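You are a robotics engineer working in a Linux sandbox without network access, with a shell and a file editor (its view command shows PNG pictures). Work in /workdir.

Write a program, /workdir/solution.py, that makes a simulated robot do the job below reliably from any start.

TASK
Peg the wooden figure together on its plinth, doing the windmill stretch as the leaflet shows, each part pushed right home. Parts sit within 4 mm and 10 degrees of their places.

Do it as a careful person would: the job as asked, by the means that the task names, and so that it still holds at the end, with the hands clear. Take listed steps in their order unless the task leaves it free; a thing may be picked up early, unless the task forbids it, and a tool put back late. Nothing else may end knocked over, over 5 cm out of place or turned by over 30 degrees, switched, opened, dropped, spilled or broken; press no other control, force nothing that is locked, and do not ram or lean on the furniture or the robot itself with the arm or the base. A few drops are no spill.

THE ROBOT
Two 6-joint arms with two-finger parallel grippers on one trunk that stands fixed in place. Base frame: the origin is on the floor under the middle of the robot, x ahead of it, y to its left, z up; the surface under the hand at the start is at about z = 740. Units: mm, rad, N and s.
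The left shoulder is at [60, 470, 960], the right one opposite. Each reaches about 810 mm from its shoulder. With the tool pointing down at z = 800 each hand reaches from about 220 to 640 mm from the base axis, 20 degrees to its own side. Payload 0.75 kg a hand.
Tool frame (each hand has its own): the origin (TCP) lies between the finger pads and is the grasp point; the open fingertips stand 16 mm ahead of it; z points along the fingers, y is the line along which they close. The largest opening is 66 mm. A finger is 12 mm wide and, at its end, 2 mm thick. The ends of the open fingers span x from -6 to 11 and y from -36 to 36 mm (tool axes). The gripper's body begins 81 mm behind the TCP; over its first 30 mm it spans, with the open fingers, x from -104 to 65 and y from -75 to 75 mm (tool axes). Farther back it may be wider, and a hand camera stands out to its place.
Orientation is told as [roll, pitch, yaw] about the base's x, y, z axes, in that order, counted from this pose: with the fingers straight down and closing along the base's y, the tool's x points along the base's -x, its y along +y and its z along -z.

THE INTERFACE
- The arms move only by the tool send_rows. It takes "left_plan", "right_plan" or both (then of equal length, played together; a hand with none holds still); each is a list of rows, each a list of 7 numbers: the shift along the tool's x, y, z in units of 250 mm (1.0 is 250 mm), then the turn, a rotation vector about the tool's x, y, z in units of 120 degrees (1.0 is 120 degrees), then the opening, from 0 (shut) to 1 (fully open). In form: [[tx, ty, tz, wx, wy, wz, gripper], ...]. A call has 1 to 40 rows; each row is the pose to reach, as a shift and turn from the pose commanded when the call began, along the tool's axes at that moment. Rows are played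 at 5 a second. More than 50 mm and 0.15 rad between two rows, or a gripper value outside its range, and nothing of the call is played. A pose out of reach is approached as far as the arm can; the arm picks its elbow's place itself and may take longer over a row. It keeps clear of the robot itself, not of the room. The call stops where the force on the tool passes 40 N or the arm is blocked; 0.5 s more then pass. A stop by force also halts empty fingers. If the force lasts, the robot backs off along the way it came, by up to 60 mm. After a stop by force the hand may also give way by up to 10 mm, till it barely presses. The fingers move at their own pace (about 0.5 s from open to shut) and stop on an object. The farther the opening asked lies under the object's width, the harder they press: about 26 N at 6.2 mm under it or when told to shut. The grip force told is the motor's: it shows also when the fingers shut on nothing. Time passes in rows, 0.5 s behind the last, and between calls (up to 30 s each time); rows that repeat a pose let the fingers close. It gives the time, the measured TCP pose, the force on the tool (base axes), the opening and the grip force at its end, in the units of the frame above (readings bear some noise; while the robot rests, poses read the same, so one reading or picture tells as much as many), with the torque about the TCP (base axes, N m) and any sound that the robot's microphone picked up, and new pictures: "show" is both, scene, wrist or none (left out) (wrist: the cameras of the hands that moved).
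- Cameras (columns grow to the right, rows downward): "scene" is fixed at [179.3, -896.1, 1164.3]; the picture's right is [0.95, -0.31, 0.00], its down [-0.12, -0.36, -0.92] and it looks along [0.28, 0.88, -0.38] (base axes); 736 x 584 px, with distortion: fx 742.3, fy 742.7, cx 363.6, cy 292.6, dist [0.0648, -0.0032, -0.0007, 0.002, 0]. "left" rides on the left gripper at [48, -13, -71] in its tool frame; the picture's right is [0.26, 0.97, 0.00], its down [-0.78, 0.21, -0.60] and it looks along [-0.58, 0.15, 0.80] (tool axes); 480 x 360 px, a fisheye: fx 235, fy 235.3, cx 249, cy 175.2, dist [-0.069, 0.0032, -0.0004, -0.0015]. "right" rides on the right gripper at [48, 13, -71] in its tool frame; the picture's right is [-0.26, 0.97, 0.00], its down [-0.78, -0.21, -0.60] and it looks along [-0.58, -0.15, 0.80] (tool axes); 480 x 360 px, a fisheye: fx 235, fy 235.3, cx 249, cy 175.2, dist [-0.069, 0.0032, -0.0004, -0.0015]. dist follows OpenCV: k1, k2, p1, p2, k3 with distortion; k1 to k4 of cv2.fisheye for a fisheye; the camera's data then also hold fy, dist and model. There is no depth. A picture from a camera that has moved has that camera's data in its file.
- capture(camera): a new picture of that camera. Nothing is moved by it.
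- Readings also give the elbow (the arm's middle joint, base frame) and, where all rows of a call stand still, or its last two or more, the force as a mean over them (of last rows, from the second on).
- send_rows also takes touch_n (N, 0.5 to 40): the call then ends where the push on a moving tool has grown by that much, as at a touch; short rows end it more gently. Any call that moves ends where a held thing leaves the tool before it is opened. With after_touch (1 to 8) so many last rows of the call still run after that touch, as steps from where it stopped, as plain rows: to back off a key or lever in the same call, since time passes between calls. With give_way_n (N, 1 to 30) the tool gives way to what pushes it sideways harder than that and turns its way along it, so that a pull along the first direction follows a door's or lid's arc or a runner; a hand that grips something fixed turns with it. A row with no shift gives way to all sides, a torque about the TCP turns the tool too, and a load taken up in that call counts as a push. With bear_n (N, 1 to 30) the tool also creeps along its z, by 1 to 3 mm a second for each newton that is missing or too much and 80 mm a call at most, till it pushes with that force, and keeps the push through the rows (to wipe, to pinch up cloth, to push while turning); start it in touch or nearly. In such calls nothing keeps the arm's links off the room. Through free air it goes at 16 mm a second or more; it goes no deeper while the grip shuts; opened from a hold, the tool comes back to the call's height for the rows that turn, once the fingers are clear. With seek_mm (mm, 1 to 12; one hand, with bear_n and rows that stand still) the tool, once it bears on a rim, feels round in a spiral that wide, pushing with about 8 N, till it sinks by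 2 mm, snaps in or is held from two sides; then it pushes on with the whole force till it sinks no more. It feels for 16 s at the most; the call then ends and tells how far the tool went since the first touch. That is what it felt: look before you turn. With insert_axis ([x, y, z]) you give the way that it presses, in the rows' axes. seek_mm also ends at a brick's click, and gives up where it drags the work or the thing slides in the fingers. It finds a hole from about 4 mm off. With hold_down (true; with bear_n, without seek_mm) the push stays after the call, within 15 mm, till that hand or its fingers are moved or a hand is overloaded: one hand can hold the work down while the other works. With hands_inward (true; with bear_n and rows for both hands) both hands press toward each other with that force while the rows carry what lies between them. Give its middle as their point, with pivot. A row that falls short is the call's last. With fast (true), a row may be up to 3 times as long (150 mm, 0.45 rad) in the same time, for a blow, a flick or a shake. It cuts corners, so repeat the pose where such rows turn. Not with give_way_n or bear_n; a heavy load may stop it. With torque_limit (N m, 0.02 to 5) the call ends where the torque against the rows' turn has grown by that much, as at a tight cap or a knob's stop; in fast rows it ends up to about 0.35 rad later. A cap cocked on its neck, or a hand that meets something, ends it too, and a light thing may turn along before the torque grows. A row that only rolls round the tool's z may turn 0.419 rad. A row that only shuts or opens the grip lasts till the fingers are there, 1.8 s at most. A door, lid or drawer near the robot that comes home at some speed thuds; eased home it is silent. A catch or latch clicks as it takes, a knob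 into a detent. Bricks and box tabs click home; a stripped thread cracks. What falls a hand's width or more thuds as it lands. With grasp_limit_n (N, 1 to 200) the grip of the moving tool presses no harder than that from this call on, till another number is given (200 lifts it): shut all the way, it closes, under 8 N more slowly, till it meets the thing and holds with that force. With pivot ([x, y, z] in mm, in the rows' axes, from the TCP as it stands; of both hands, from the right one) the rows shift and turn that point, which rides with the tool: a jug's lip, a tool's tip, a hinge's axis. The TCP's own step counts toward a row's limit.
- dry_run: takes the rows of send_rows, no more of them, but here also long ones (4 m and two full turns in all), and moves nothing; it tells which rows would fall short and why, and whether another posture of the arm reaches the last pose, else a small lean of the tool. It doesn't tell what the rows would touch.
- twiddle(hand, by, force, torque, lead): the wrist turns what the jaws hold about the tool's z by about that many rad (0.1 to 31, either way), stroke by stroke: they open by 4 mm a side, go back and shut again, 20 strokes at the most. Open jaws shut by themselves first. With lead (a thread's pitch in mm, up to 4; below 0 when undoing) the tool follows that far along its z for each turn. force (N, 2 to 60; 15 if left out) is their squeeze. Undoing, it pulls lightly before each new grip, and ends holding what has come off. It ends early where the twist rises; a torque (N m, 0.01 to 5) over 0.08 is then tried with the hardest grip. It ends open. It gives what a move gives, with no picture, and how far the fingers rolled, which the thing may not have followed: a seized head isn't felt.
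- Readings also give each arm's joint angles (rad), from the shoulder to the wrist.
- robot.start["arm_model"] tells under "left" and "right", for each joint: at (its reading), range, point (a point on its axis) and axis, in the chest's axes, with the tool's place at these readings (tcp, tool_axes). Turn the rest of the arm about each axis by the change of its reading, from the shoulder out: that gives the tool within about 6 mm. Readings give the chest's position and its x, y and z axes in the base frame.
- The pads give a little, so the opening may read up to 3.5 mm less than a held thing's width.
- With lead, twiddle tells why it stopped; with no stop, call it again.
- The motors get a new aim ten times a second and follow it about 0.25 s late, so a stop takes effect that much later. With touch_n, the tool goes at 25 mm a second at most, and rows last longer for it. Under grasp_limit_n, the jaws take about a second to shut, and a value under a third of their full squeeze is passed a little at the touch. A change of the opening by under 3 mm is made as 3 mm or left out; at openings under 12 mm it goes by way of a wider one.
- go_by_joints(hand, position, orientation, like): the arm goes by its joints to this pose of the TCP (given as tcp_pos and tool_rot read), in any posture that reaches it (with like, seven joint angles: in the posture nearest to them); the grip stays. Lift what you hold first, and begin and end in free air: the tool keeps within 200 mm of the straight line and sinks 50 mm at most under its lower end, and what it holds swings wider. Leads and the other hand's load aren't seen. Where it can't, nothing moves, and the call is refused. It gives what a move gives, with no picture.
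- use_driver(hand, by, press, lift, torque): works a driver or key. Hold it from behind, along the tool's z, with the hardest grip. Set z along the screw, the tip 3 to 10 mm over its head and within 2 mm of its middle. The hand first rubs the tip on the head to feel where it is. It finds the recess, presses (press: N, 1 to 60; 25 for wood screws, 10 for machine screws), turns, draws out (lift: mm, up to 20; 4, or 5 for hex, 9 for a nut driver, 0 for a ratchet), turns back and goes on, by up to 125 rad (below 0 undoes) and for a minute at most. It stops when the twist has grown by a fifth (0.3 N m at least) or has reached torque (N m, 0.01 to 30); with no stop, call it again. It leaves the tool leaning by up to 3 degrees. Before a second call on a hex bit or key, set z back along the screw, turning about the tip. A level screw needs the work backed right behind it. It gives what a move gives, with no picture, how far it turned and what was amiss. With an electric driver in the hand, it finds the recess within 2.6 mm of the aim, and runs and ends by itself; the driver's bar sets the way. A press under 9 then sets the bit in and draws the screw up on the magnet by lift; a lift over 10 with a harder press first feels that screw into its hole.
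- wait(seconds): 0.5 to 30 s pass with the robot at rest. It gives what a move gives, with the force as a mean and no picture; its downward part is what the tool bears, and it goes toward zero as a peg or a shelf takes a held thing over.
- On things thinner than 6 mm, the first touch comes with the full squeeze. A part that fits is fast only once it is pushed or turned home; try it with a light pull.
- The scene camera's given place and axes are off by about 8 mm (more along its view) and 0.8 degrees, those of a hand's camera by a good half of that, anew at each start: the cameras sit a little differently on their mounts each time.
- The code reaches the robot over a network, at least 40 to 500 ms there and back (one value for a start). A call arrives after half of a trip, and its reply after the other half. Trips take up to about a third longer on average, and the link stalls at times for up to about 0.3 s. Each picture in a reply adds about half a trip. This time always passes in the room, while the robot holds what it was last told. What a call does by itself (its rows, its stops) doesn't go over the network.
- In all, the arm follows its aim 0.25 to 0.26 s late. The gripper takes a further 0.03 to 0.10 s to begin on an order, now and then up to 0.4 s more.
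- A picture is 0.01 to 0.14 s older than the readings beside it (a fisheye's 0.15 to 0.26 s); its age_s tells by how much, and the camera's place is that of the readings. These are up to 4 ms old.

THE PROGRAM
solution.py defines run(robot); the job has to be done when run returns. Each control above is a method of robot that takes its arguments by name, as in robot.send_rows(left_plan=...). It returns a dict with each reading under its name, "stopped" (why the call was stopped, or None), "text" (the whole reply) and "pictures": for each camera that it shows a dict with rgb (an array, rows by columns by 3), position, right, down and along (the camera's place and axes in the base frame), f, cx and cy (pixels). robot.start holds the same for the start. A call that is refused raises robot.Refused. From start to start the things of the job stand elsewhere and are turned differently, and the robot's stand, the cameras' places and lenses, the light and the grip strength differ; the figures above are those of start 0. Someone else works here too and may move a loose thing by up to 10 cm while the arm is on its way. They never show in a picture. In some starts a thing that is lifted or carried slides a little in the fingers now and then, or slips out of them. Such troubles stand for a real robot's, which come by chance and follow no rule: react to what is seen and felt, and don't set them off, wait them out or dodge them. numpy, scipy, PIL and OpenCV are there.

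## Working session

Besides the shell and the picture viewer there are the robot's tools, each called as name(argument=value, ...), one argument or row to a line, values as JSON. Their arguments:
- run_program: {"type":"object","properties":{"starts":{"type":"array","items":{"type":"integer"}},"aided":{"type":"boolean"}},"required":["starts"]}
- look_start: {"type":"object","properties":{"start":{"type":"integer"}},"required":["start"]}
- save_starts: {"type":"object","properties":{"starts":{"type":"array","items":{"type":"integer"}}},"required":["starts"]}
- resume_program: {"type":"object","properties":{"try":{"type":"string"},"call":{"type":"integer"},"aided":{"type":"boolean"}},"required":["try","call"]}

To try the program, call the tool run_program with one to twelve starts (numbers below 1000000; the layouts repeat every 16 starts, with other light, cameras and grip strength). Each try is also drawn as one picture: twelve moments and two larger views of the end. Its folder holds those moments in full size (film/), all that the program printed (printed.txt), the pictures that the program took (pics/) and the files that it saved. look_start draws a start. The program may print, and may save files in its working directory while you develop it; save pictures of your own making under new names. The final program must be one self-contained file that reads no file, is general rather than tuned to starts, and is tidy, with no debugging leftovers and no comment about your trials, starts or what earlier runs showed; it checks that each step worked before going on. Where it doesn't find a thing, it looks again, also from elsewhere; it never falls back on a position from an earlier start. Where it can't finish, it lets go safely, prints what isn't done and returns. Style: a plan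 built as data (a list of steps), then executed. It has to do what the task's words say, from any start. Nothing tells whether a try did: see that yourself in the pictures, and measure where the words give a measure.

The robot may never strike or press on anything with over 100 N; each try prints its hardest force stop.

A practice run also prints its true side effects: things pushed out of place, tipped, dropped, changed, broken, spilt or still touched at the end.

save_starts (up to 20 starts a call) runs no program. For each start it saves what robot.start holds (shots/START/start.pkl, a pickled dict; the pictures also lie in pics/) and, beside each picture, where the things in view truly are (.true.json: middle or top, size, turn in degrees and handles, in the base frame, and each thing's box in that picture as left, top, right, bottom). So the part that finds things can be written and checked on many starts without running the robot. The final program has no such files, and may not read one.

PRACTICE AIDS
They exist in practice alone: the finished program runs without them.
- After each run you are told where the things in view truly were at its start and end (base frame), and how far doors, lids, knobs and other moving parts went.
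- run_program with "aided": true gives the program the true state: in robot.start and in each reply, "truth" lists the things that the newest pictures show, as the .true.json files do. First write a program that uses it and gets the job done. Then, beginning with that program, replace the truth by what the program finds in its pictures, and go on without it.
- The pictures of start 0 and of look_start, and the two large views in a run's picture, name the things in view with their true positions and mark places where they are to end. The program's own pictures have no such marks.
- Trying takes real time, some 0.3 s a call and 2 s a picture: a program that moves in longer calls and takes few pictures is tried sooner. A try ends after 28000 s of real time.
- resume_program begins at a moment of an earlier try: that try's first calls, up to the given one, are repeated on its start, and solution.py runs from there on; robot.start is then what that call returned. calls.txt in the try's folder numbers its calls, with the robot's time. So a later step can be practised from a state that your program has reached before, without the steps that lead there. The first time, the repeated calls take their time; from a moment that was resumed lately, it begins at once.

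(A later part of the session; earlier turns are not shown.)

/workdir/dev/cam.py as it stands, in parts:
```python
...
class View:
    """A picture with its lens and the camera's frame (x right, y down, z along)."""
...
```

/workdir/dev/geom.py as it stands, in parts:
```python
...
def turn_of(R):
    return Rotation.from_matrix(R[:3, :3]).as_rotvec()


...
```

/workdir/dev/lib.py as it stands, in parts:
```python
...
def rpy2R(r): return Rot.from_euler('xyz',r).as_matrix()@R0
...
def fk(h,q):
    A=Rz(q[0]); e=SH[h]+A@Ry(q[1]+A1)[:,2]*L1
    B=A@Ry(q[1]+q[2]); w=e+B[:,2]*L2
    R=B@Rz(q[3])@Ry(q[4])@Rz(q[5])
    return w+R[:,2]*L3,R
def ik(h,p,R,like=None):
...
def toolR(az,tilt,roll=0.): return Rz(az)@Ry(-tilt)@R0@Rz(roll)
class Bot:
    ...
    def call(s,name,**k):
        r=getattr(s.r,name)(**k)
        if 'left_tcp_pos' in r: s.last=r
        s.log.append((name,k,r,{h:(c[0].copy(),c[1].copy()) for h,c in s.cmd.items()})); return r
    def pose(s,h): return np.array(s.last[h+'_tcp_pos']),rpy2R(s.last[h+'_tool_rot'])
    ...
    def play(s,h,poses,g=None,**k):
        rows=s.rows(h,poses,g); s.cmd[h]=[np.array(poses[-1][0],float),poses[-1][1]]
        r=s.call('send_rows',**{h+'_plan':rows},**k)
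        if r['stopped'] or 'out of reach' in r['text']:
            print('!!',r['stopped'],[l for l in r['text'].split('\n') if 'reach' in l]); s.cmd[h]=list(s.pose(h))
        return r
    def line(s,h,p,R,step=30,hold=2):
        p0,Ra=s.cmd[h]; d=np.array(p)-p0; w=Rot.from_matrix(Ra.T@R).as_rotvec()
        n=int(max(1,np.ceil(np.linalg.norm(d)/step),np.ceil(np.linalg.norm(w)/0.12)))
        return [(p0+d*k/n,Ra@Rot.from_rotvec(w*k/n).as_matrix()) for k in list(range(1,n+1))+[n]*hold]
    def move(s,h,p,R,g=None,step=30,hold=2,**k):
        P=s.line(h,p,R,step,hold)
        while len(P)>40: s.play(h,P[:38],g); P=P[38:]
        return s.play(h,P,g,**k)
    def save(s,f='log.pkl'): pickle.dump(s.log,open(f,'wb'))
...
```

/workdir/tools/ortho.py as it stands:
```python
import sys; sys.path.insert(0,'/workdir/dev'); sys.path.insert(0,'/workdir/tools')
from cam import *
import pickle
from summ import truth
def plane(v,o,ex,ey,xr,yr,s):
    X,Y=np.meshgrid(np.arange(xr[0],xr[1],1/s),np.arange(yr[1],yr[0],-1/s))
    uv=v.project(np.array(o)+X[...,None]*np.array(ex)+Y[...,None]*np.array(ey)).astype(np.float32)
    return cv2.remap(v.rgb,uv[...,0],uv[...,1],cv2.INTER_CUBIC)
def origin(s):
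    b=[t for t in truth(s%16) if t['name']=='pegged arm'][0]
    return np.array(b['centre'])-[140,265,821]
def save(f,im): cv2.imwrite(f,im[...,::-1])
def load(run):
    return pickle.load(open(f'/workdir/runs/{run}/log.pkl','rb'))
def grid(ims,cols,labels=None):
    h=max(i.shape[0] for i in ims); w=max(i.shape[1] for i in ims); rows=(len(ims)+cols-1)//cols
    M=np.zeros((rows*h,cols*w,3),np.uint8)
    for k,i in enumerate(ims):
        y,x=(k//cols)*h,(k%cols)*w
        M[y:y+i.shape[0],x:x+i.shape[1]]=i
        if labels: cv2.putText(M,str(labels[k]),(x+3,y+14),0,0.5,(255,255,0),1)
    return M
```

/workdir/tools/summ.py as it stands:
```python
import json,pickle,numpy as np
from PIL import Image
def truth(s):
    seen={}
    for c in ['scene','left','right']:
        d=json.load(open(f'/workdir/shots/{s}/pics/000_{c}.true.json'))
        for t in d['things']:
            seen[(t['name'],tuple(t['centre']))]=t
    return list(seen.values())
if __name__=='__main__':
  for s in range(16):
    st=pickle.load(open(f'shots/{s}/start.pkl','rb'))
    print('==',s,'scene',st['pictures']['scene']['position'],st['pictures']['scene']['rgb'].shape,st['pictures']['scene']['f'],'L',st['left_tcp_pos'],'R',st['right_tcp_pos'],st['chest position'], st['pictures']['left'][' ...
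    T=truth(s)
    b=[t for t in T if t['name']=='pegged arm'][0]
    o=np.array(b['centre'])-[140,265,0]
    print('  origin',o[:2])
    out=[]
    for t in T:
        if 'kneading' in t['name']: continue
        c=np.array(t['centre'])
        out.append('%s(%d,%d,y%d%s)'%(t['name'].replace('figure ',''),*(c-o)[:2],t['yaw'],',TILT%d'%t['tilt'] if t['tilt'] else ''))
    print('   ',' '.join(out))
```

```bash
cd /workdir && python3 tools/summ.py | head -220
```

```text
== 0 scene [ 179.3 -896.1 1164.3] (584, 736, 3) 742.3 L [345.3, 77.2, 963.7] R [376.6, -181.0, 1010.4] [-0.1, 0.0, 960.0] 235.0 249.0 175.2
  origin [ 410. -125.]
    toy shoe(142,-47,y-78) toy shoe(-142,-253,y139) shin(-34,201,y-172) shin(-49,-239,y-10) thigh(-101,175,y-121) thigh(100,-277,y-13) hip block(106,-166,y163) pegged arm(140,265,y-90) trunk(88,175,y-90) wristband arm(150,-255,y-90) head(145,77,y58) weighted plinth(0,0,y-90) kit board(25,0,y-90) leaflet(351,-93,y-99)
== 1 scene [ 197.3  576.2 1149.8] (584, 736, 3) 720.2 L [332.7, 121.0, 1051.4] R [298.7, -191.0, 1095.0] [0.0, 0.1, 959.9] 235.0 249.0 175.2
  origin [ 510. -125.]
    toy shoe(-70,176,y-77) toy shoe(-137,-312,y177,TILT13) shin(-52,249,y134) shin(78,-253,y146) thigh(-141,134,y-180) thigh(182,-10,y75) hip block(107,-166,y-36) pegged arm(140,265,y-90) trunk(88,175,y-90) wristband arm(150,-255,y-90) head(-130,-157,y-76) weighted plinth(0,0,y-90) kit board(25,0,y-90)
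== 2 scene [ 345.  -912.4 1203.2] (584, 736, 3) 694.6 L [333.4, 119.5, 1025.5] R [402.1, -272.7, 1034.4] [0.1, 0.1, 960.0] 235.0 249.0 175.2
  origin [ 410. -175.]
    toy shoe(-49,171,y36) toy shoe(-134,-68,y-169) shin(93,285,y5) shin(-73,-136,y165) thigh(-18,293,y145) thigh(14,-290,y-139) hip block(139,-164,y-111) pegged arm(140,265,y-90) trunk(88,175,y-90) wristband arm(150,-255,y-90) head(139,9,y129) weighted plinth(0,0,y-90) kit board(25,0,y-90) leaflet(357,63,y-78)
== 3 scene [ 381.   686.8 1071.9] (584, 736, 3) 533.0 L [260.7, 127.0, 1074.2] R [314.9, -730.2, 1039.9] [0.1, 0.0, 960.2] 235.0 249.0 175.2
  origin [ 510. -125.]
    toy shoe(-82,181,y-14) toy shoe(-159,-13,y-1,TILT23) shin(-119,273,y-72) shin(94,-179,y-64) thigh(-29,265,y-171) thigh(176,-148,y35) hip block(158,-28,y90) pegged arm(140,265,y-90) trunk(88,175,y-90) wristband arm(150,-255,y-90) head(-52,-156,y-66) massage knob(-119,-615,y90) massage knob(-119,-555,y90) massage knob(-119,-675,y90) massage knob(-119,-495,y90) machine housing(1,-585,y-90)
== 4 scene [ 107.2 -872.7 1194.5] (584, 736, 3) 650.2 L [353.6, 684.6, 1028.1] R [378.7, -177.5, 997.9] [0.0, 0.1, 960.0] 235.0 249.0 175.2
  origin [ 460. -125.]
    toy shoe(-140,26,y147) toy shoe(65,-207,y-137) shin(-48,176,y-161) shin(-55,-190,y-155) thigh(76,271,y-96) thigh(90,-292,y-88) hip block(163,-47,y-87) pegged arm(140,265,y-90) trunk(88,175,y-90) wristband arm(150,-255,y-90) head(80,-126,y169) weighted plinth(0,0,y-90) kit board(25,0,y-90)
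== 5 scene [ 177.9  806.4 1247.1] (584, 736, 3) 644.3 L [355.9, 220.7, 1060.1] R [342.1, -90.2, 1029.3] [0.1, -0.1, 960.1] 235.0 249.0 175.2
  origin [460.  25.]
    toy shoe(-53,214,y-93) toy shoe(192,-312,y-88,TILT26) shin(-134,-18,y120) shin(-99,-313,y3) thigh(-58,142,y-27) thigh(47,-235,y115) hip block(131,-149,y85) pegged arm(140,265,y-90) trunk(88,175,y-90) wristband arm(150,-255,y-90) head(-140,47,y15) weighted plinth(0,0,y-90) kit board(25,0,y-90)
== 6 scene [  47.7 -770.  1117.3] (584, 736, 3) 702.8 L [356.1, 219.6, 1037.8] R [320.0, -151.5, 1016.8] [0.0, -0.1, 960.1] 235.0 249.0 175.2
  origin [510. -75.]
    toy shoe(-141,316,y167,TILT14) toy shoe(-68,-191,y167) shin(-51,217,y25) shin(-138,6,y-132) thigh(73,296,y97) thigh(-142,-221,y124) hip block(169,-135,y-94) pegged arm(140,265,y-90) trunk(88,175,y-90) wristband arm(150,-255,y-90) head(-140,-140,y-137) weighted plinth(0,0,y-90) kit board(25,0,y-90)
== 7 scene [ -374.4 -1159.9  1470.1] (584, 736, 3) 770.5 L [319.6, 151.1, 1022.9] R [325.8, -718.0, 1035.6] [-0.2, -0.0, 960.1] 235.0 249.0 175.2
  origin [460. -75.]
    toy shoe(-82,289,y37) toy shoe(100,-257,y-174) shin(-81,218,y56) shin(-52,-131,y-30) thigh(-103,155,y-5) thigh(242,-274,y-104,TILT53) hip block(153,-52,y-99) pegged arm(140,265,y-90) trunk(88,175,y-90) wristband arm(150,-255,y-90) head(-105,-269,y30) massage knob(-119,-675,y90) massage knob(-119,-615,y90) massage knob(-119,-555,y90) machine housing(1,-585,y-90) massage knob(-119,-495,y90)
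== 8 scene [ 226.8  938.2 1345.7] (584, 736, 3) 770.5 L [352.1, 36.6, 1000.2] R [251.4, -773.4, 1001.1] [0.2, -0.1, 960.1] 235.0 249.0 175.2
  origin [ 460. -175.]
    toy shoe(-17,-160,y42) toy shoe(-132,-239,y110) shin(-107,283,y-46) shin(-99,-168,y-69) thigh(2,288,y-156) thigh(-35,-237,y147) hip block(155,-147,y-84) pegged arm(140,265,y-90) trunk(88,175,y-90) wristband arm(150,-255,y-90) head(64,-123,y-74) massage knob(-119,-615,y90) massage knob(-119,-555,y90) massage knob(-119,-675,y90) massage knob(-119,-495,y90) machine housing(1,-585,y-90)
== 9 scene [  73.   639.1 1197.6] (584, 736, 3) 597.9 L [280.0, 74.0, 1068.7] R [296.6, -743.8, 976.9] [0.0, -0.0, 960.1] 235.0 249.0 175.2
  origin [460. -75.]
    toy shoe(-137,-31,y-172) toy shoe(63,-131,y146) shin(-131,190,y-3) shin(134,80,y-5) thigh(26,292,y13) thigh(167,-30,y55) hip block(140,-145,y-90) pegged arm(140,265,y-90) trunk(-22,144,y86,TILT29) wristband arm(150,-255,y-90) head(101,-282,y86) massage knob(-119,-675,y90) massage knob(-119,-615,y90) massage knob(-119,-555,y90) massage knob(-119,-495,y90) machine housing(1,-585,y-90)
== 10 scene [ 263.7 1050.5 1324.8] (584, 736, 3) 770.5 L [361.4, 210.7, 1041.3] R [329.8, -128.6, 1006.2] [0.1, 0.0, 960.0] 235.0 249.0 175.2
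  origin [460. -75.]
    toy shoe(-135,126,y73) toy shoe(-58,-219,y5) shin(-34,271,y-46) shin(74,-298,y-87) thigh(65,277,y-98) thigh(-122,-248,y38) hip block(123,-153,y175) pegged arm(140,265,y-90) trunk(88,175,y-90) wristband arm(150,-255,y-90) head(-44,141,y-52) weighted plinth(0,0,y-90) kit board(25,0,y-90)
== 11 scene [ 248.4 -879.1 1246.7] (584, 736, 3) 580.9 L [382.9, 632.4, 953.2] R [422.6, -288.7, 1019.2] [0.1, 0.0, 959.9] 235.0 249.0 175.2
  origin [ 410. -175.]
    toy shoe(-20,273,y174) toy shoe(76,-249,y-61) shin(-131,-72,y-169) shin(-9,-110,y-38) thigh(239,264,y-86,TILT84) thigh(-143,-143,y-88) hip block(140,-145,y-90) pegged arm(140,265,y-90) trunk(88,175,y-90) wristband arm(150,-255,y-90) head(-53,-168,y95) weighted plinth(0,0,y-90) kit board(25,0,y-90) leaflet(332,-50,y-92) idler gear(135,-385,y-90)
== 12 scene [-109.6 -997.  1092.8] (584, 736, 3) 770.5 L [332.5, 121.5, 1017.0] R [327.5, -718.6, 1070.8] [0.0, -0.2, 960.1] 235.0 249.0 175.2
  origin [460. -75.]
    toy shoe(131,10,y-169) toy shoe(85,-281,y174) shin(73,298,y-160) shin(-22,-134,y13) thigh(186,208,y77) thigh(-140,-76,y-16) hip block(140,-145,y-90) pegged arm(140,265,y-90) trunk(28,142,y86,TILT29) wristband arm(150,-255,y-90) head(-141,10,y-14) massage knob(-119,-675,y90) massage knob(-119,-615,y90) massage knob(-119,-555,y90) weighted plinth(0,0,y-90) machine housing(1,-585,y-90)
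== 13 scene [  -63.2 -1161.6  1335. ] (584, 736, 3) 770.5 L [347.4, 70.5, 1016.2] R [354.7, -277.3, 1094.4] [0.1, -0.1, 960.1] 235.0 249.0 175.2
  origin [ 410. -175.]
    toy shoe(164,62,y18) toy shoe(5,-301,y18) shin(207,283,y37) shin(2,-226,y-138) thigh(-60,316,y78) thigh(72,-280,y-160) hip block(171,-159,y75) pegged arm(140,265,y-90) trunk(88,175,y-90) wristband arm(150,-255,y-90) head(-142,-192,y67) weighted plinth(0,0,y-90) kit board(25,0,y-90)
== 14 scene [ 219.2  696.9 1144.6] (584, 736, 3) 725.4 L [319.4, 152.9, 1056.1] R [331.0, -125.5, 993.6] [0.3, 0.2, 960.0] 235.0 249.0 175.2
  origin [ 410. -125.]
    toy shoe(186,16,y155) toy shoe(-133,-277,y13) shin(-43,290,y112) shin(52,-188,y-81) thigh(68,275,y-25) thigh(-36,-367,y-7,TILT84) hip block(135,-130,y-2) pegged arm(140,265,y-90) trunk(29,159,y84,TILT29) wristband arm(150,-255,y-90) head(-98,128,y-52) weighted plinth(0,0,y-90) kit board(25,0,y-90)
== 15 scene [ 170.7 -925.8 1162.5] (584, 736, 3) 737.9 L [334.0, 118.6, 1040.3] R [374.8, -184.0, 1016.4] [0.1, -0.0, 960.0] 235.0 249.0 175.2
  origin [ 460. -125.]
    toy shoe(-100,219,y5) toy shoe(-37,-292,y-2) shin(-25,157,y-92) shin(-129,-43,y-113) thigh(191,262,y-89) thigh(-55,-115,y-163) hip block(76,-149,y87) pegged arm(140,265,y-90) trunk(88,175,y-90) wristband arm(150,-255,y-90) head(163,-2,y-10) weighted plinth(0,0,y-90) kit board(25,0,y-90)
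```

View /workdir/start0/pics/000_scene.png

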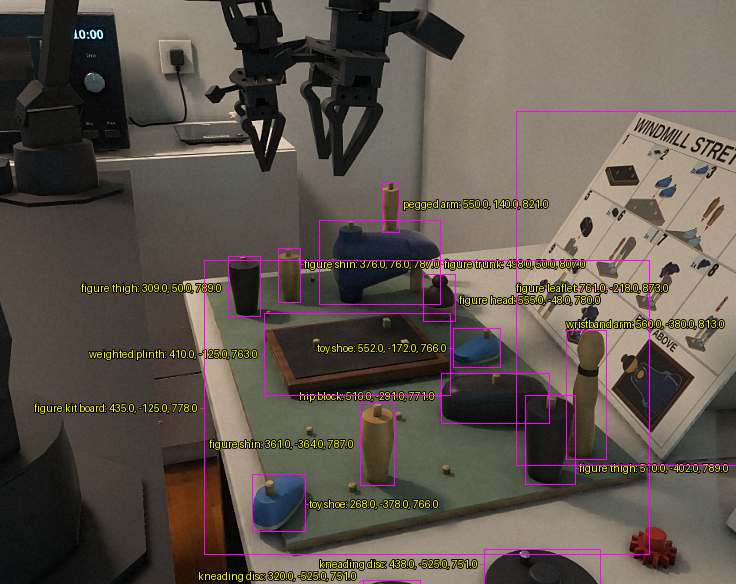

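```bash
cd /workdir && python3 - <<'E'
import pickle
L=pickle.load(open('runs/005_start1/log.pkl','rb'))
r=L[5][2]
for k,v in r.items():
    if k=='pictures':
        for c,p in v.items(): print(c,{a:b for a,b in p.items() if a!='rgb'})
    elif k!='truth': print(k,repr(v))
print(L[0][2]['arm_model'])
E
cat > solution.py <<'E'
import sys; sys.path.insert(0,'/workdir/dev')
from lib import *
def run(robot):
    b=Bot(robot); rng=np.random.default_rng(1)
    b.move('left',[300,450,1050],toolR(0,0))
    h='right'
    for p,R in (([430,-150,950],toolR(.7,.8)),([330,-330,930],toolR(.4,.2))):
        b.move(h,p,R)
        q0=ik(h,np.array(p,float),R,b.q(h))
        seq=list(np.arange(0,.061,.005))+list(np.arange(.055,-.061,-.005))+list(np.arange(-.055,.001,.005))
        for s in seq:
            b.play(h,[fk(h,q0+s*np.array([.6,-1,1,.6,.6,.6]))])
        b.call('wait',seconds=2);b.call('wait',seconds=5)
        for k in range(40):
            q=q0+rng.uniform(-1,1,6)*[.02,.035,.03,.02,.02,.02]
            P=b.line(h,*fk(h,q),hold=k%2)
            b.play(h,P)
    b.save()
E
```

```text
stopped None
text "time: 24.0\nleft_tcp_pos: [299.2, 451.2, 1047.6]\nleft_tool_rot: [-0.016, 0.007, 0.002]\nleft_wrist_force: [0.4, 0.0, 0.1]\nleft_mean force: [1.4, -0.16, -0.19]\nleft_torque: [0.0, -0.01, 0.01]\nleft_gripper_width: 65.9\nleft_grip_force: 0.0\nleft_joint angles: [0.065, -0.389, 0.0, 2.004, 0.017, 1.534, 0.065]\nleft_elbow: [1.9, 474.0, 1259.8]\nright_tcp_pos: [539.9, -383.2, 793.7]\nright_tool_rot: [-0.025, -0.488, 0.108]\nright_wrist_force: [-2.7, -0.5, 0.4]\nright_mean force: [-2.7, -0.58, 1.41]\nright_torque: [-0.05, 0.1, -0.03]\nright_gripper_width: 65.9\nright_grip_force: 0.0\nright_joint angles: [0.208, 0.499, 0.0, 1.918, -0.293, 0.25, 0.372]\nright_elbow: [252.2, -430.1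, 1195.0]\nright joints allow a turn about the tool's z of: [2.618, -3.491]\nchest position: [0.0, 0.1, 959.9]\nchest axes: [[1.0, 0.0, 0.0], [0.0, 1.0, 0.0], [0.0, 0.0, 1.0]]"
time 24.0
left_tcp_pos [299.2, 451.2, 1047.6]
left_tool_rot [-0.016, 0.007, 0.002]
left_wrist_force [0.4, 0.0, 0.1]
left_mean force [1.4, -0.16, -0.19]
left_torque [0.0, -0.01, 0.01]
left_gripper_width 65.9
left_grip_force 0.0
left_joint angles [0.065, -0.389, 0.0, 2.004, 0.017, 1.534, 0.065]
left_elbow [1.9, 474.0, 1259.8]
right_tcp_pos [539.9, -383.2, 793.7]
right_tool_rot [-0.025, -0.488, 0.108]
right_wrist_force [-2.7, -0.5, 0.4]
right_mean force [-2.7, -0.58, 1.41]
right_torque [-0.05, 0.1, -0.03]
right_gripper_width 65.9
right_grip_force 0.0
right_joint angles [0.208, 0.499, 0.0, 1.918, -0.293, 0.25, 0.372]
right_elbow [252.2, -430.1, 1195.0]
right joints allow a turn about the tool's z of [2.618, -3.491]
chest position [0.0, 0.1, 959.9]
chest axes [[1.0, 0.0, 0.0], [0.0, 1.0, 0.0], [0.0, 0.0, 1.0]]
right {'position': array([ 463.9, -376.5,  833. ]), 'right': array([0.1309, 0.9865, 0.0988]), 'down': array([ 0.4197, -0.1454,  0.896 ]), 'along': array([ 0.8982, -0.0759, -0.4331]), 'f': 235.0, 'cx': 249.0, 'cy': 175.2, 'fy': 235.3, 'dist': array([-0.069 ,  0.0032, -0.0004, -0.0015]), 'model': 'fisheye', 'age_s': 0.247}
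{'left': {'at': [0.9067, 0.30386, 0.0, 1.19136, 0.00087, 1.66033, 0.90513], 'range': [[-3.05433, 3.05433], [-1.81514, 1.22173], [0.0, 0.0], [0.03491, 3.10669], [-3.05433, 3.05433], [-1.8326, 2.19911], [-3.05433, 3.05433]], 'point': [[60.0, 470.0, -48.0], [60.0, 470.0, 0.0], [60.0, 470.0, 0.0], [150.3, 354.6, 268.4], [273.3, 197.5, 283.6], [334.7, 119.0, 291.1], [333.7, 120.1, 186.4]], 'axis': [[0.0, 0.0, -1.0], [0.7875, 0.6164, 0.0], [0.0, 0.0, 0.0], [0.7875, 0.6164, 0.0], [-0.6146, 0.7852, -0.0756], [0.7875, 0.6163, -0.0009], [0.0093, -0.0104, 0.9999]], 'slides': [False, False, False, False, False, False, False], 'tcp': [332.9, 121.1, 91.4], 'tool_axes': [[-1.0, 0.0007, 0.0085], [0.0008, 0.9999, 0.0104], [-0.0085, 0.0104, -0.9999]]}, 'right': {'at': [0.86359, 0.03875, 0.0, 1.40743, -0.00017, 1.70414, 0.86324], 'range': [[-3.05433, 3.05433], [-1.81514, 1.22173], [0.0, 0.0], [0.03491, 3.10669], [-3.05433, 3.05433], [-1.8326, 2.19911], [-3.05433, 3.05433]], 'point': [[60.0, -470.0, -48.1], [60.0, -470.0, 0.0], [60.0, -470.0, 0.0], [106.2, -415.9, 297.5], [235.1, -265.1, 322.3], [299.6, -189.7, 334.8], [299.0, -190.4, 230.0]], 'axis': [[0.0, 0.0, 1.0], [-0.7602, 0.6497, 0.0], [0.0, 0.0, 0.0], [-0.7602, 0.6497, 0.0], [0.6447, 0.7543, 0.1243], [-0.7601, 0.6498, -0.0002], [-0.0055, -0.0067, -1.0]], 'slides': [False, False, False, False, False, False, False], 'tcp': [298.6, -191.0, 135.0], 'tool_axes': [[-1.0, 0.0006, 0.0047], [0.0005, 1.0, -0.0068], [-0.0047, -0.0067, -1.0]]}}
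```

run_program(
  starts=[0,1],
)

```text
start 0: the program ran to its end; ended at 226 s after 185 calls; force stops 0; side effects: none; picture: runs/006_start0/film.png
truly, at the start (base frame, mm): toy shoe middle [552.0, -172.0, 766.0], turned -78.0 degrees; toy shoe middle [268.0, -378.0, 766.0], turned 139.0 degrees; figure shin middle [376.0, 76.0, 787.0], turned -172.0 degrees; figure shin middle [361.0, -364.0, 787.0], turned -10.0 degrees; figure thigh middle [309.0, 50.0, 789.0], turned -121.0 degrees; figure thigh middle [510.0, -402.0, 789.0], turned -13.0 degrees; hip block middle [516.0, -291.0, 771.0], turned 163.0 degrees; pegged arm middle [550.0, 140.0, 821.0], turned -90.0 degrees; figure trunk middle [498.0, 50.0, 807.0], turned -90.0 degrees; wristband arm middle [560.0, -380.0, 813.0], turned -90.0 degrees; figure head middle [555.0, -48.0, 780.0], turned 58.0 degrees; weighted plinth middle [410.0, -125.0, 763.0], turned -90.0 degrees; figure kit board middle [435.0, -125.0, 778.0], turned -90.0 degrees; figure leaflet middle [761.0, -218.0, 873.0], turned -99.0 degrees; kneading disc middle [320.0, -525.0, 751.0], turned -90.0 degrees; kneading disc middle [438.0, -525.0, 751.0], turned -90.0 degrees
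truly, at the end (base frame, mm): toy shoe middle [552.0, -172.0, 766.0], turned -78.0 degrees; toy shoe middle [268.0, -378.0, 766.0], turned 139.0 degrees; figure shin middle [376.0, 76.0, 787.0], turned -172.0 degrees; figure shin middle [361.0, -364.0, 787.0], turned -10.0 degrees; figure thigh middle [309.0, 50.0, 789.0], turned -121.0 degrees; figure thigh middle [510.0, -402.0, 789.0], turned -13.0 degrees; hip block middle [516.0, -291.0, 771.0], turned 163.0 degrees; pegged arm middle [550.0, 140.0, 821.0], turned -90.0 degrees; figure trunk middle [498.0, 50.0, 807.0], turned -90.0 degrees; wristband arm middle [560.0, -380.0, 813.0], turned -90.0 degrees; figure head middle [555.0, -48.0, 780.0], turned 58.0 degrees; kneading disc middle [320.0, -525.0, 751.0], turned -90.0 degrees; weighted plinth middle [410.0, -125.0, 763.0], turned -90.0 degrees; kneading disc middle [438.0, -525.0, 751.0], turned -90.0 degrees; figure kit board middle [435.0, -125.0, 778.0], turned -90.0 degrees; idler gear middle [545.0, -510.0, 750.0], turned -90.0 degrees

start 1: the program ran to its end; ended at 211 s after 185 calls; force stops 0; side effects: none; picture: runs/006_start1/film.png
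truly, at the start (base frame, mm): toy shoe middle [440.0, 51.0, 766.0], turned -77.0 degrees; toy shoe middle [373.0, -437.0, 764.0], turned 177.0 degrees; figure shin middle [458.0, 124.0, 787.0], turned 134.0 degrees; figure shin middle [588.0, -378.0, 787.0], turned 146.0 degrees; figure thigh middle [369.0, 9.0, 789.0], turned -180.0 degrees; figure thigh middle [692.0, -135.0, 789.0], turned 75.0 degrees; hip block middle [617.0, -291.0, 771.0], turned -36.0 degrees; pegged arm middle [650.0, 140.0, 821.0], turned -90.0 degrees; figure trunk middle [598.0, 50.0, 807.0], turned -90.0 degrees; wristband arm middle [660.0, -380.0, 813.0], turned -90.0 degrees; figure head middle [380.0, -282.0, 780.0], turned -76.0 degrees; weighted plinth middle [510.0, -125.0, 763.0], turned -90.0 degrees; figure kit board middle [535.0, -125.0, 778.0], turned -90.0 degrees
truly, at the end (base frame, mm): toy shoe middle [440.0, 51.0, 766.0], turned -77.0 degrees; toy shoe middle [373.0, -437.0, 764.0], turned 177.0 degrees; figure shin middle [458.0, 124.0, 787.0], turned 134.0 degrees; figure shin middle [588.0, -378.0, 787.0], turned 146.0 degrees; figure thigh middle [369.0, 9.0, 789.0], turned -180.0 degrees; figure thigh middle [692.0, -135.0, 789.0], turned 75.0 degrees; hip block middle [617.0, -291.0, 771.0], turned -36.0 degrees; pegged arm middle [650.0, 140.0, 821.0], turned -90.0 degrees; figure trunk middle [598.0, 50.0, 807.0], turned -90.0 degrees; wristband arm middle [660.0, -380.0, 813.0], turned -90.0 degrees; figure head middle [380.0, -282.0, 780.0], turned -76.0 degrees; kneading disc middle [420.0, -525.0, 751.0], turned -90.0 degrees; weighted plinth middle [510.0, -125.0, 763.0], turned -90.0 degrees; kneading disc middle [538.0, -525.0, 751.0], turned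 -90.0 degrees; massage knob middle [391.0, -620.0, 753.0], turned 90.0 degrees; figure kit board middle [535.0, -125.0, 778.0], turned -90.0 degrees
```

```bash
cd /workdir && python3 -c "import matplotlib; print(matplotlib.__version__)"; cat > tools/plot.py <<'E'
import numpy as np, cv2
COL=[(200,0,0),(0,140,0),(0,0,220),(200,120,0),(150,0,150),(0,150,150),(90,90,90)]
def plot(series,w=400,h=300,title='',line=True,equal=False):
    im=np.full((h,w,3),255,np.uint8)
    X=np.concatenate([np.asarray(s[0],float) for s in series]);Y=np.concatenate([np.asarray(s[1],float) for s in series])
    x0,x1,y0,y1=X.min(),X.max()+1e-9,Y.min(),Y.max()+1e-9
    f=lambda x,y:(int(45+(x-x0)/(x1-x0)*(w-55)),int(h-20-(y-y0)/(y1-y0)*(h-40)))
    for t in np.linspace(0,1,5):
        x=x0+t*(x1-x0);y=y0+t*(y1-y0)
        cv2.line(im,f(x,y0),f(x,y1),(225,)*3);cv2.line(im,f(x0,y),f(x1,y),(225,)*3)
        cv2.putText(im,'%.3g'%x,(f(x,y0)[0]-18,h-5),0,.35,(0,0,0));cv2.putText(im,'%.3g'%y,(0,f(x0,y)[1]+3),0,.35,(0,0,0))
    for k,(xs,ys) in enumerate(series):
        P=[f(x,y) for x,y in zip(xs,ys)]
        for i,p in enumerate(P):
            cv2.circle(im,p,2,COL[k%7],-1)
            if line and i: cv2.line(im,P[i-1],p,COL[k%7],1)
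    cv2.putText(im,title,(50,13),0,.45,(0,0,0)); return im
E
cat > /tmp/a.py <<'E'
import sys; sys.path.insert(0,'/workdir/tools')
from ortho import *; from plot import plot; import lib
np.set_printoptions(precision=1,suppress=True,linewidth=200)
ims=[]
for run in('006_start0','006_start1'):
    L=load(run); h='right'; Q=[];C=[]
    for l in L[2:]:
        r=l[2]; q=lib.q6(h,r[h+'_joint angles']); Q.append(lib.ik(h,r[h+'_tcp_pos'],lib.rpy2R(r[h+'_tool_rot']),q)); C.append(lib.ik(h,*l[3][h],q))
    Q=np.array(Q)*1e3;C=np.array(C)*1e3; print(len(Q))
    for j in range(6):
        ims.append(plot([(C[a:a+50,j]-C[a,j],Q[a:a+50,j]-C[a,j]) for a in (0,92)],300,260,f'{run} j{j}'))
    print(Q[48:53]-C[48:53])
    for j in range(6):
        k=np.r_[53:92,145:184]; ims.append(plot([((C[k[k<100],j]-Q[k[k<100]-1,j]),Q[k[k<100],j]-Q[k[k<100]-1,j]),((C[k[k>100],j]-Q[k[k>100]-1,j]),Q[k[k>100],j]-Q[k[k>100]-1,j])],300,260,f'step j{j}',False))
save('view/a.png',grid(ims,6))
E
python3 /tmp/a.py
```

```text
184
[[ -1.7  20.6  -8.9 -12.2   0.5   9.1]
 [ -3.9  22.1  -7.3   9.9  -1.9  -9.4]
 [ -2.8  20.1  -5.2   6.9   0.   -5.8]
 [ -3.   18.   -2.3  14.3  -0.9 -14.5]
 [ -0.8 -14.   14.2  -5.3   2.8   8.7]]
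184
[[ -3.5  26.6  -5.9   3.    2.4   1.5]
 [ -1.3  24.1  -4.6 -22.1  -1.2  22.4]
 [ -1.7  22.7  -4.1  -7.1   1.5   5.9]
 [ -0.6  19.6  -2.2  -2.4   2.6   8.5]
 [ -0.9 -12.3  15.4  -5.    2.    3.5]]Traceback (most recent call last):
  File "<string>", line 1, in <module>
    import matplotlib; print(matplotlib.__version__)
    ^^^^^^^^^^^^^^^^^
ModuleNotFoundError: No module named 'matplotlib'
```

View /workdir/view/a.png

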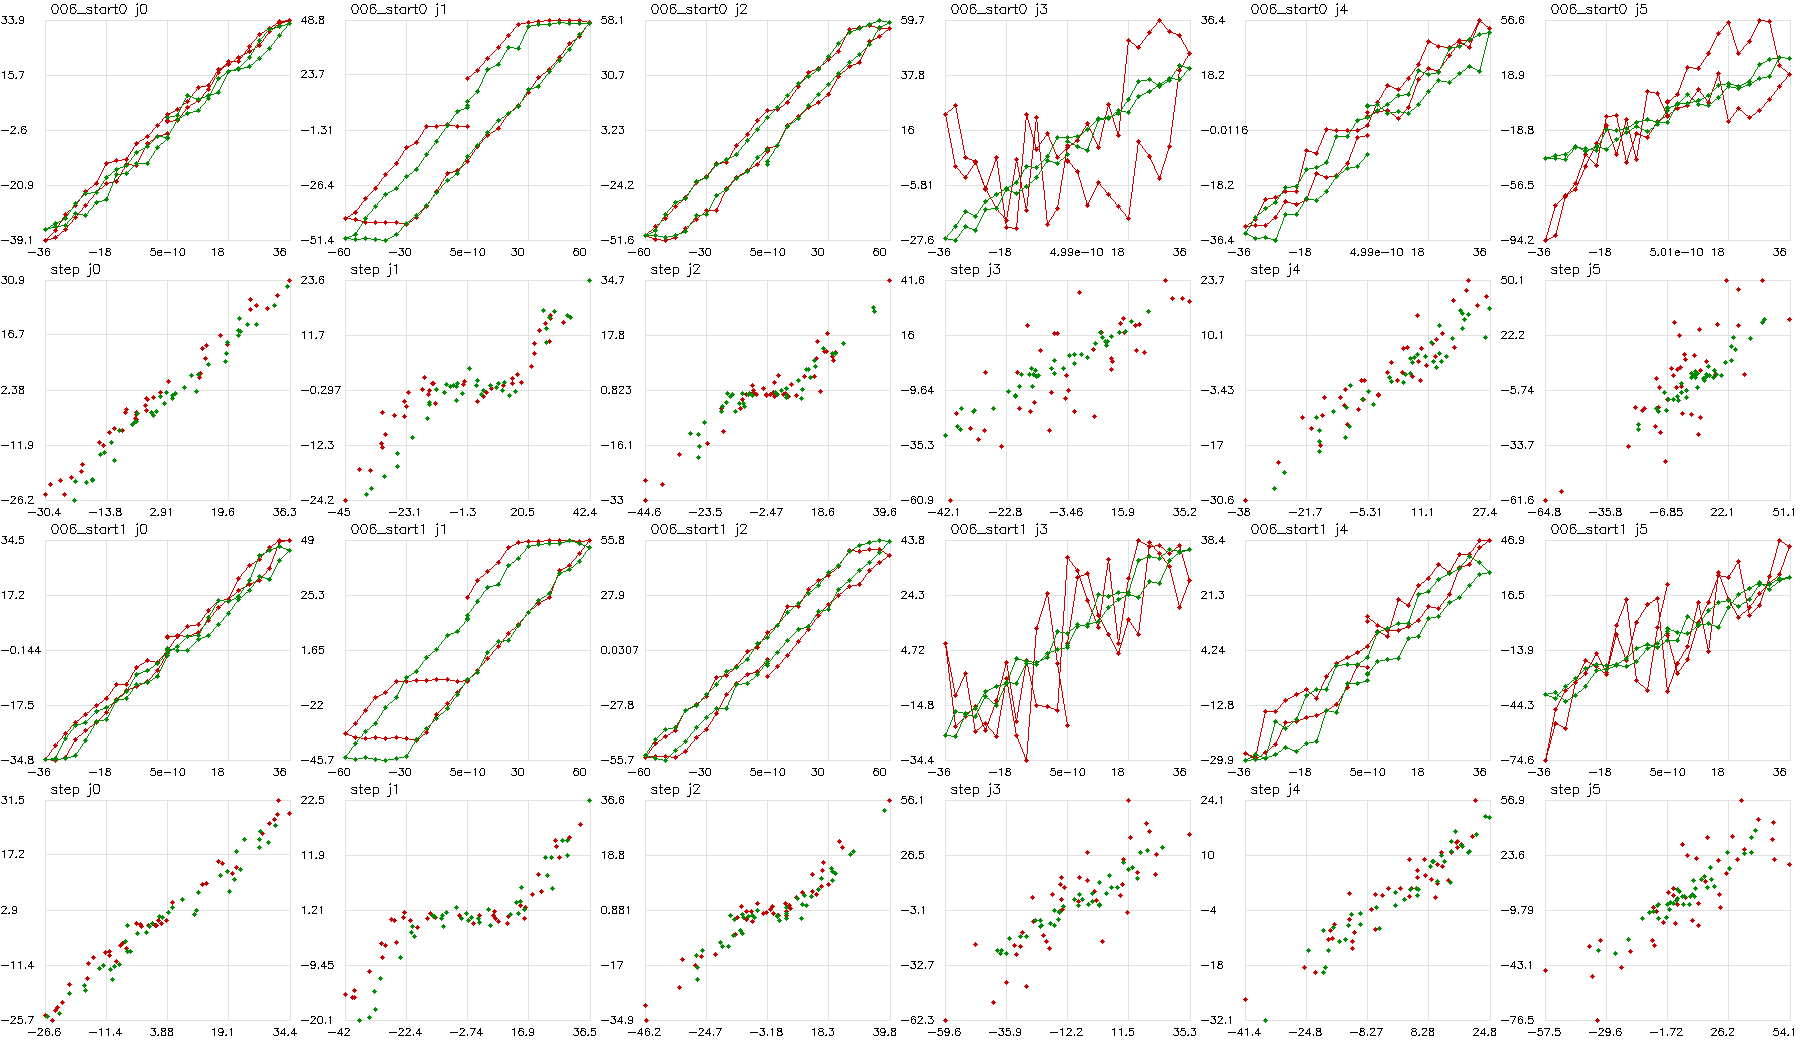

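```bash
cd /workdir && sed -i "s/Q.append(lib.ik(h,r\[h+'_tcp_pos'\],lib.rpy2R(r\[h+'_tool_rot'\]),q))/Q.append(q)/" /tmp/a.py && cat >> /tmp/a.py <<'E'
D=[]
for l in L[2:]:
    r=l[2]; q=lib.q6(h,r[h+'_joint angles']); p,R=lib.fk(h,q)
    D.append(np.r_[p-r[h+'_tcp_pos'],1e3*turn_of(R@lib.rpy2R(r[h+'_tool_rot']).T)])
np.set_printoptions(precision=2)
print(np.mean(D,0),np.std(D,0))
for l in L[50:54]: print(l[2]['right_tcp_pos'],l[2]['right_tool_rot'],l[2]['right_joint angles'],l[2]['right_elbow'],l[2]['time'])
E
python3 /tmp/a.py
```

```text
184
[[ -1.5  20.4  -9.9 -10.5   3.4   4.9]
 [ -2.5  21.4  -7.9   8.5   0.4 -10.1]
 [ -2.5  19.4  -5.9   8.5   0.4 -10.1]
 [ -2.5  18.4  -1.9  10.5   0.4 -10.1]
 [  0.1 -13.1  13.4 -10.4   3.9  14. ]]
184
[[ -3.5  27.4  -7.9   8.5   4.4  -5.1]
 [ -2.5  23.4  -5.9  -8.5   1.4   7.9]
 [ -1.5  23.4  -3.9 -10.5   1.4   8.9]
 [ -1.5  19.4  -1.9  -1.5   1.4   5.9]
 [  0.1 -12.1  15.4  -9.4   1.9   9. ]]
[-0.07 -0.   -0.05 -0.65  0.56  0.8 ] [0.24 0.24 0.36 1.   1.12 1.03]
[434.3, -150.5, 938.9] [-0.002, -0.78, 0.696] [0.712, 0.147, 0.0, 2.014, -0.061, 0.202, 0.07] [138.0, -403.0, 1248.1] 54.5
[431.9, -150.3, 940.2] [-0.004, -0.782, 0.698] [0.716, 0.138, 0.0, 2.021, -0.075, 0.202, 0.086] [135.9, -404.0, 1248.9] 55.5
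[431.3, -150.4, 940.3] [-0.003, -0.78, 0.7] [0.717, 0.138, 0.0, 2.023, -0.077, 0.202, 0.087] [135.0, -404.0, 1249.0] 58.3
[430.3, -150.3, 940.9] [0.005, -0.78, 0.691] [0.717, 0.134, 0.0, 2.025, -0.068, 0.202, 0.084] [134.9, -405.0, 1249.0] 64.0
```

View /workdir/view/a.png

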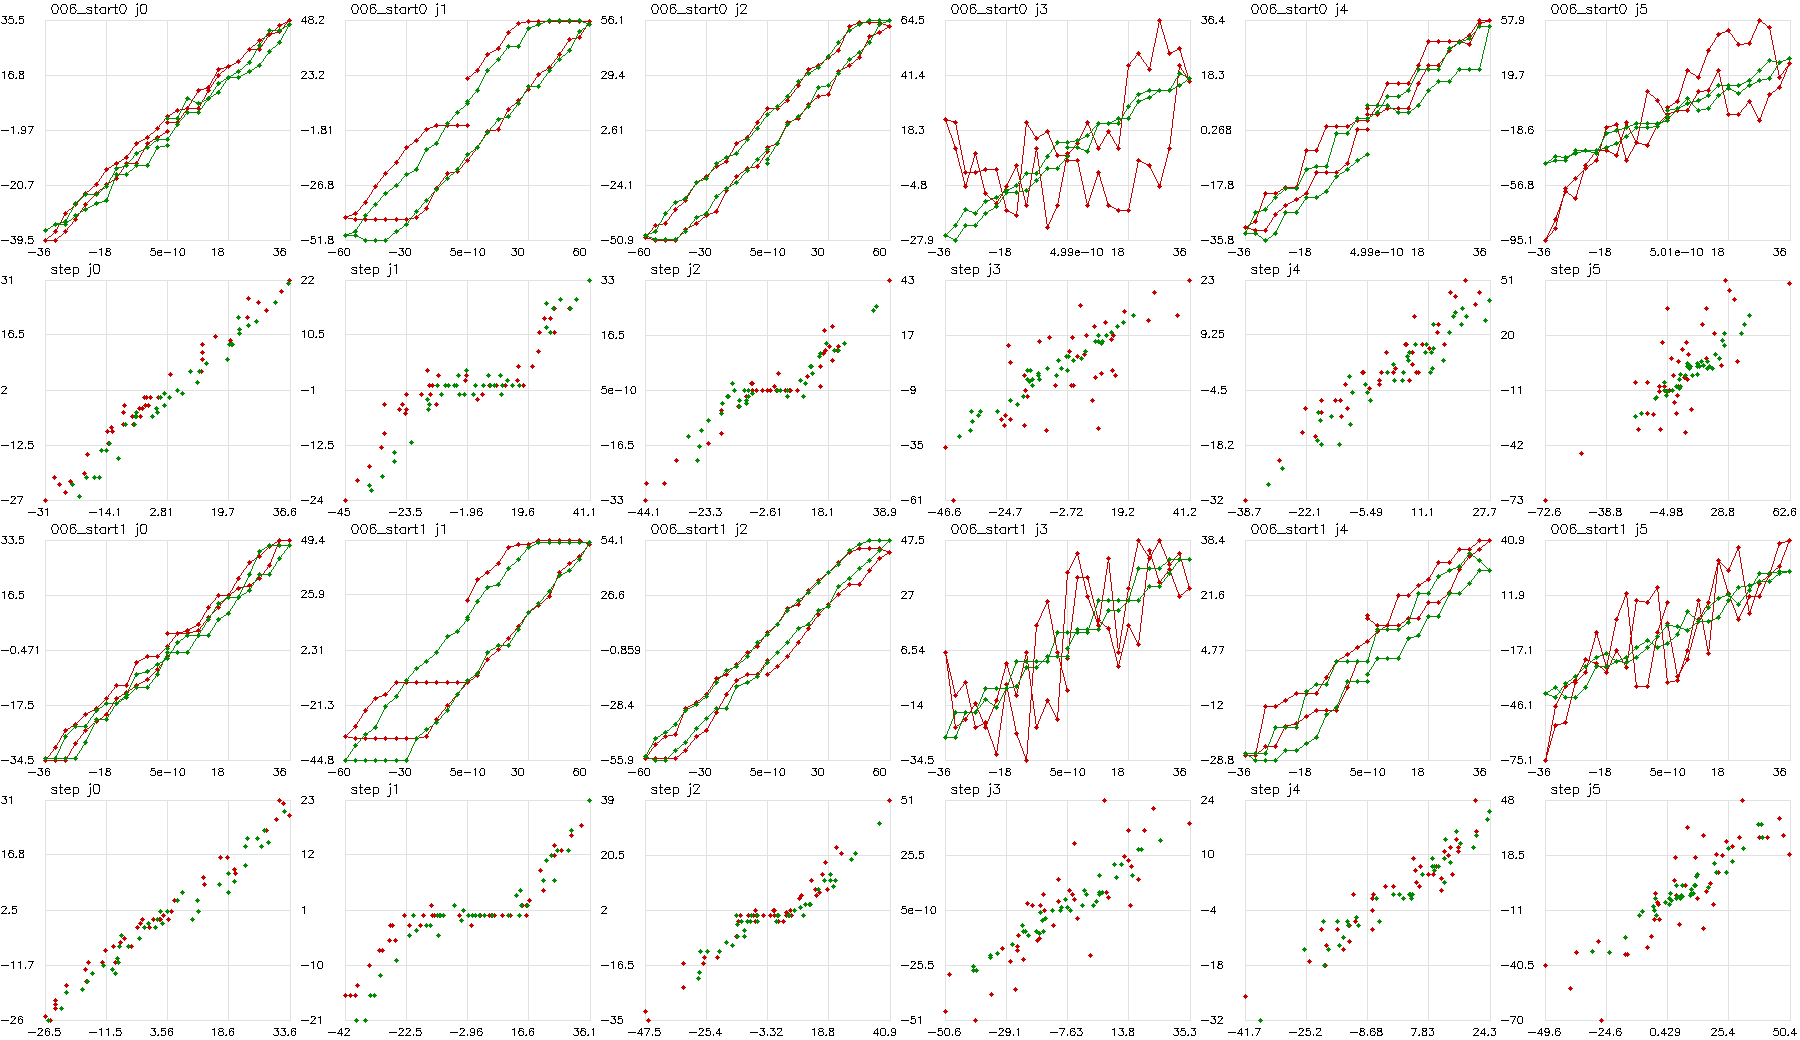

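```bash
cd /workdir
cat > solution.py <<'E'
import sys; sys.path.insert(0,'/workdir/dev')
from lib import *
def run(robot):
    b=Bot(robot); c=robot.start['pictures']['scene']
    b.move('left',[300,450,1050],toolR(0,0))
    h='right'
    p=c['position']+c['along']*430+c['down']*90+c['right']*100
    az=np.arctan2(*(p-c['position'])[1::-1]); el=np.arcsin(-(p+[0,0,70]-c['position'])[2]/np.linalg.norm(p+[0,0,70]-c['position']))
    b.move(h,[p[0],p[1],1010],toolR(0,0))
    for roll,gs in ((np.pi/2,(1,)),(0,(0,.25,.5,.75,1)),(np.pi/4,(1,))):
        R=toolR(az,-el,roll)
        for g in gs:
            b.move(h,p,R,g=g,hold=4,show='both')
    for g in (0,.25,.5,.75,1):
        b.move(h,[400,-330,900],toolR(0,0),g=g,hold=4,show='wrist')
    b.save()
E
```

```text
(no output)
```

run_program(
  starts=[0],
)

```text
start 0: the program ran to its end; ended at 42 s after 14 calls; force stops 0; side effects: none; picture: runs/007_start0/film.png
truly, at the start (base frame, mm): toy shoe middle [552.0, -172.0, 766.0], turned -78.0 degrees; toy shoe middle [268.0, -378.0, 766.0], turned 139.0 degrees; figure shin middle [376.0, 76.0, 787.0], turned -172.0 degrees; figure shin middle [361.0, -364.0, 787.0], turned -10.0 degrees; figure thigh middle [309.0, 50.0, 789.0], turned -121.0 degrees; figure thigh middle [510.0, -402.0, 789.0], turned -13.0 degrees; hip block middle [516.0, -291.0, 771.0], turned 163.0 degrees; pegged arm middle [550.0, 140.0, 821.0], turned -90.0 degrees; figure trunk middle [498.0, 50.0, 807.0], turned -90.0 degrees; wristband arm middle [560.0, -380.0, 813.0], turned -90.0 degrees; figure head middle [555.0, -48.0, 780.0], turned 58.0 degrees; weighted plinth middle [410.0, -125.0, 763.0], turned -90.0 degrees; figure kit board middle [435.0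, -125.0, 778.0], turned -90.0 degrees; figure leaflet middle [761.0, -218.0, 873.0], turned -99.0 degrees; kneading disc middle [320.0, -525.0, 751.0], turned -90.0 degrees; kneading disc middle [438.0, -525.0, 751.0], turned -90.0 degrees
truly, at the end (base frame, mm): toy shoe middle [552.0, -172.0, 766.0], turned -78.0 degrees; toy shoe middle [268.0, -378.0, 766.0], turned 139.0 degrees; figure shin middle [376.0, 76.0, 787.0], turned -172.0 degrees; figure shin middle [361.0, -364.0, 787.0], turned -10.0 degrees; figure thigh middle [309.0, 50.0, 789.0], turned -121.0 degrees; figure thigh middle [510.0, -402.0, 789.0], turned -13.0 degrees; hip block middle [516.0, -291.0, 771.0], turned 163.0 degrees; pegged arm middle [550.0, 140.0, 821.0], turned -90.0 degrees; figure trunk middle [498.0, 50.0, 807.0], turned -90.0 degrees; wristband arm middle [560.0, -380.0, 813.0], turned -90.0 degrees; figure head middle [555.0, -48.0, 780.0], turned 58.0 degrees; weighted plinth middle [410.0, -125.0, 763.0], turned -90.0 degrees; kneading disc middle [438.0, -525.0, 751.0], turned -90.0 degrees; kneading disc middle [320.0, -525.0, 751.0], turned -90.0 degrees; figure kit board middle [435.0, -125.0, 778.0], turned -90.0 degrees; idler gear middle [545.0, -510.0, 750.0], turned -90.0 degrees
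```

```bash
cd /workdir && cat > /tmp/a.py <<'E'
import sys; sys.path.insert(0,'/workdir/tools')
from ortho import *; import lib
L=load('007_start0'); h='right'; ims=[]
def gam(im): return (255*(im/255.)**.55).astype(np.uint8)
for k,l in enumerate(L):
    r=l[2]
    if k and 'scene' in r['pictures'] and k in(4,5,9):
        v=View(r['pictures']['scene']); p=np.array(r[h+'_tcp_pos']); R=lib.rpy2R(r[h+'_tool_rot']); print(k,r[h+'_gripper_width'],(v.pose[:3,3]-p)@R)
        ex=R[:,0] if k==4 else R[:,1]
        im=gam(plane(v,p,ex,-R[:,2],(-110,110),(-30,210),2.8))
        for x in range(-100,101,20): cv2.line(im,(int((x+110)*2.8),0),(int((x+110)*2.8),9999),(255,0,0) if x==0 else (255,255,0),1) if x%40==0 else 0; cv2.putText(im,str(x),(int((x+110)*2.8)-8,665),0,.35,(255,0,0))
        for z in range(-20,201,20): cv2.line(im,(0,int((210-z)*2.8)),(9999,int((210-z)*2.8)),(255,0,0) if z==0 else (255,255,0),1) if z%40==0 else 0; cv2.putText(im,str(-z),(0,int((210-z)*2.8)),0,.35,(255,0,0))
        ims.append(im)
save('view/a.png',grid(ims,3))
save('view/b.png',grid([gam(l[2]['pictures']['right']['rgb']) for l in L[-5:]]+[gam(L[-6][2]['pictures']['scene']['rgb'][:360,300:])],3,[l[2]['right_gripper_width'] for l in L[-5:]]+['']))
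print([(k,list(l[2]['pictures'])) for k,l in enumerate(L)])
E
python3 /tmp/a.py
```

```text
4 0.0 [447.24932934  -3.31483948 -72.40082354]
5 15.9 [447.30533292  -1.88554488 -72.71027341]
9 65.9 [ 316.46183297 -315.38491643  -71.67114316]
[(0, ['scene', 'right', 'left']), (1, []), (2, []), (3, ['scene', 'right']), (4, ['scene', 'right']), (5, ['scene', 'right']), (6, ['scene', 'right']), (7, ['scene', 'right']), (8, ['scene', 'right']), (9, ['scene', 'right']), (10, ['right']), (11, ['right']), (12, ['right']), (13, ['right']), (14, ['right'])]
```

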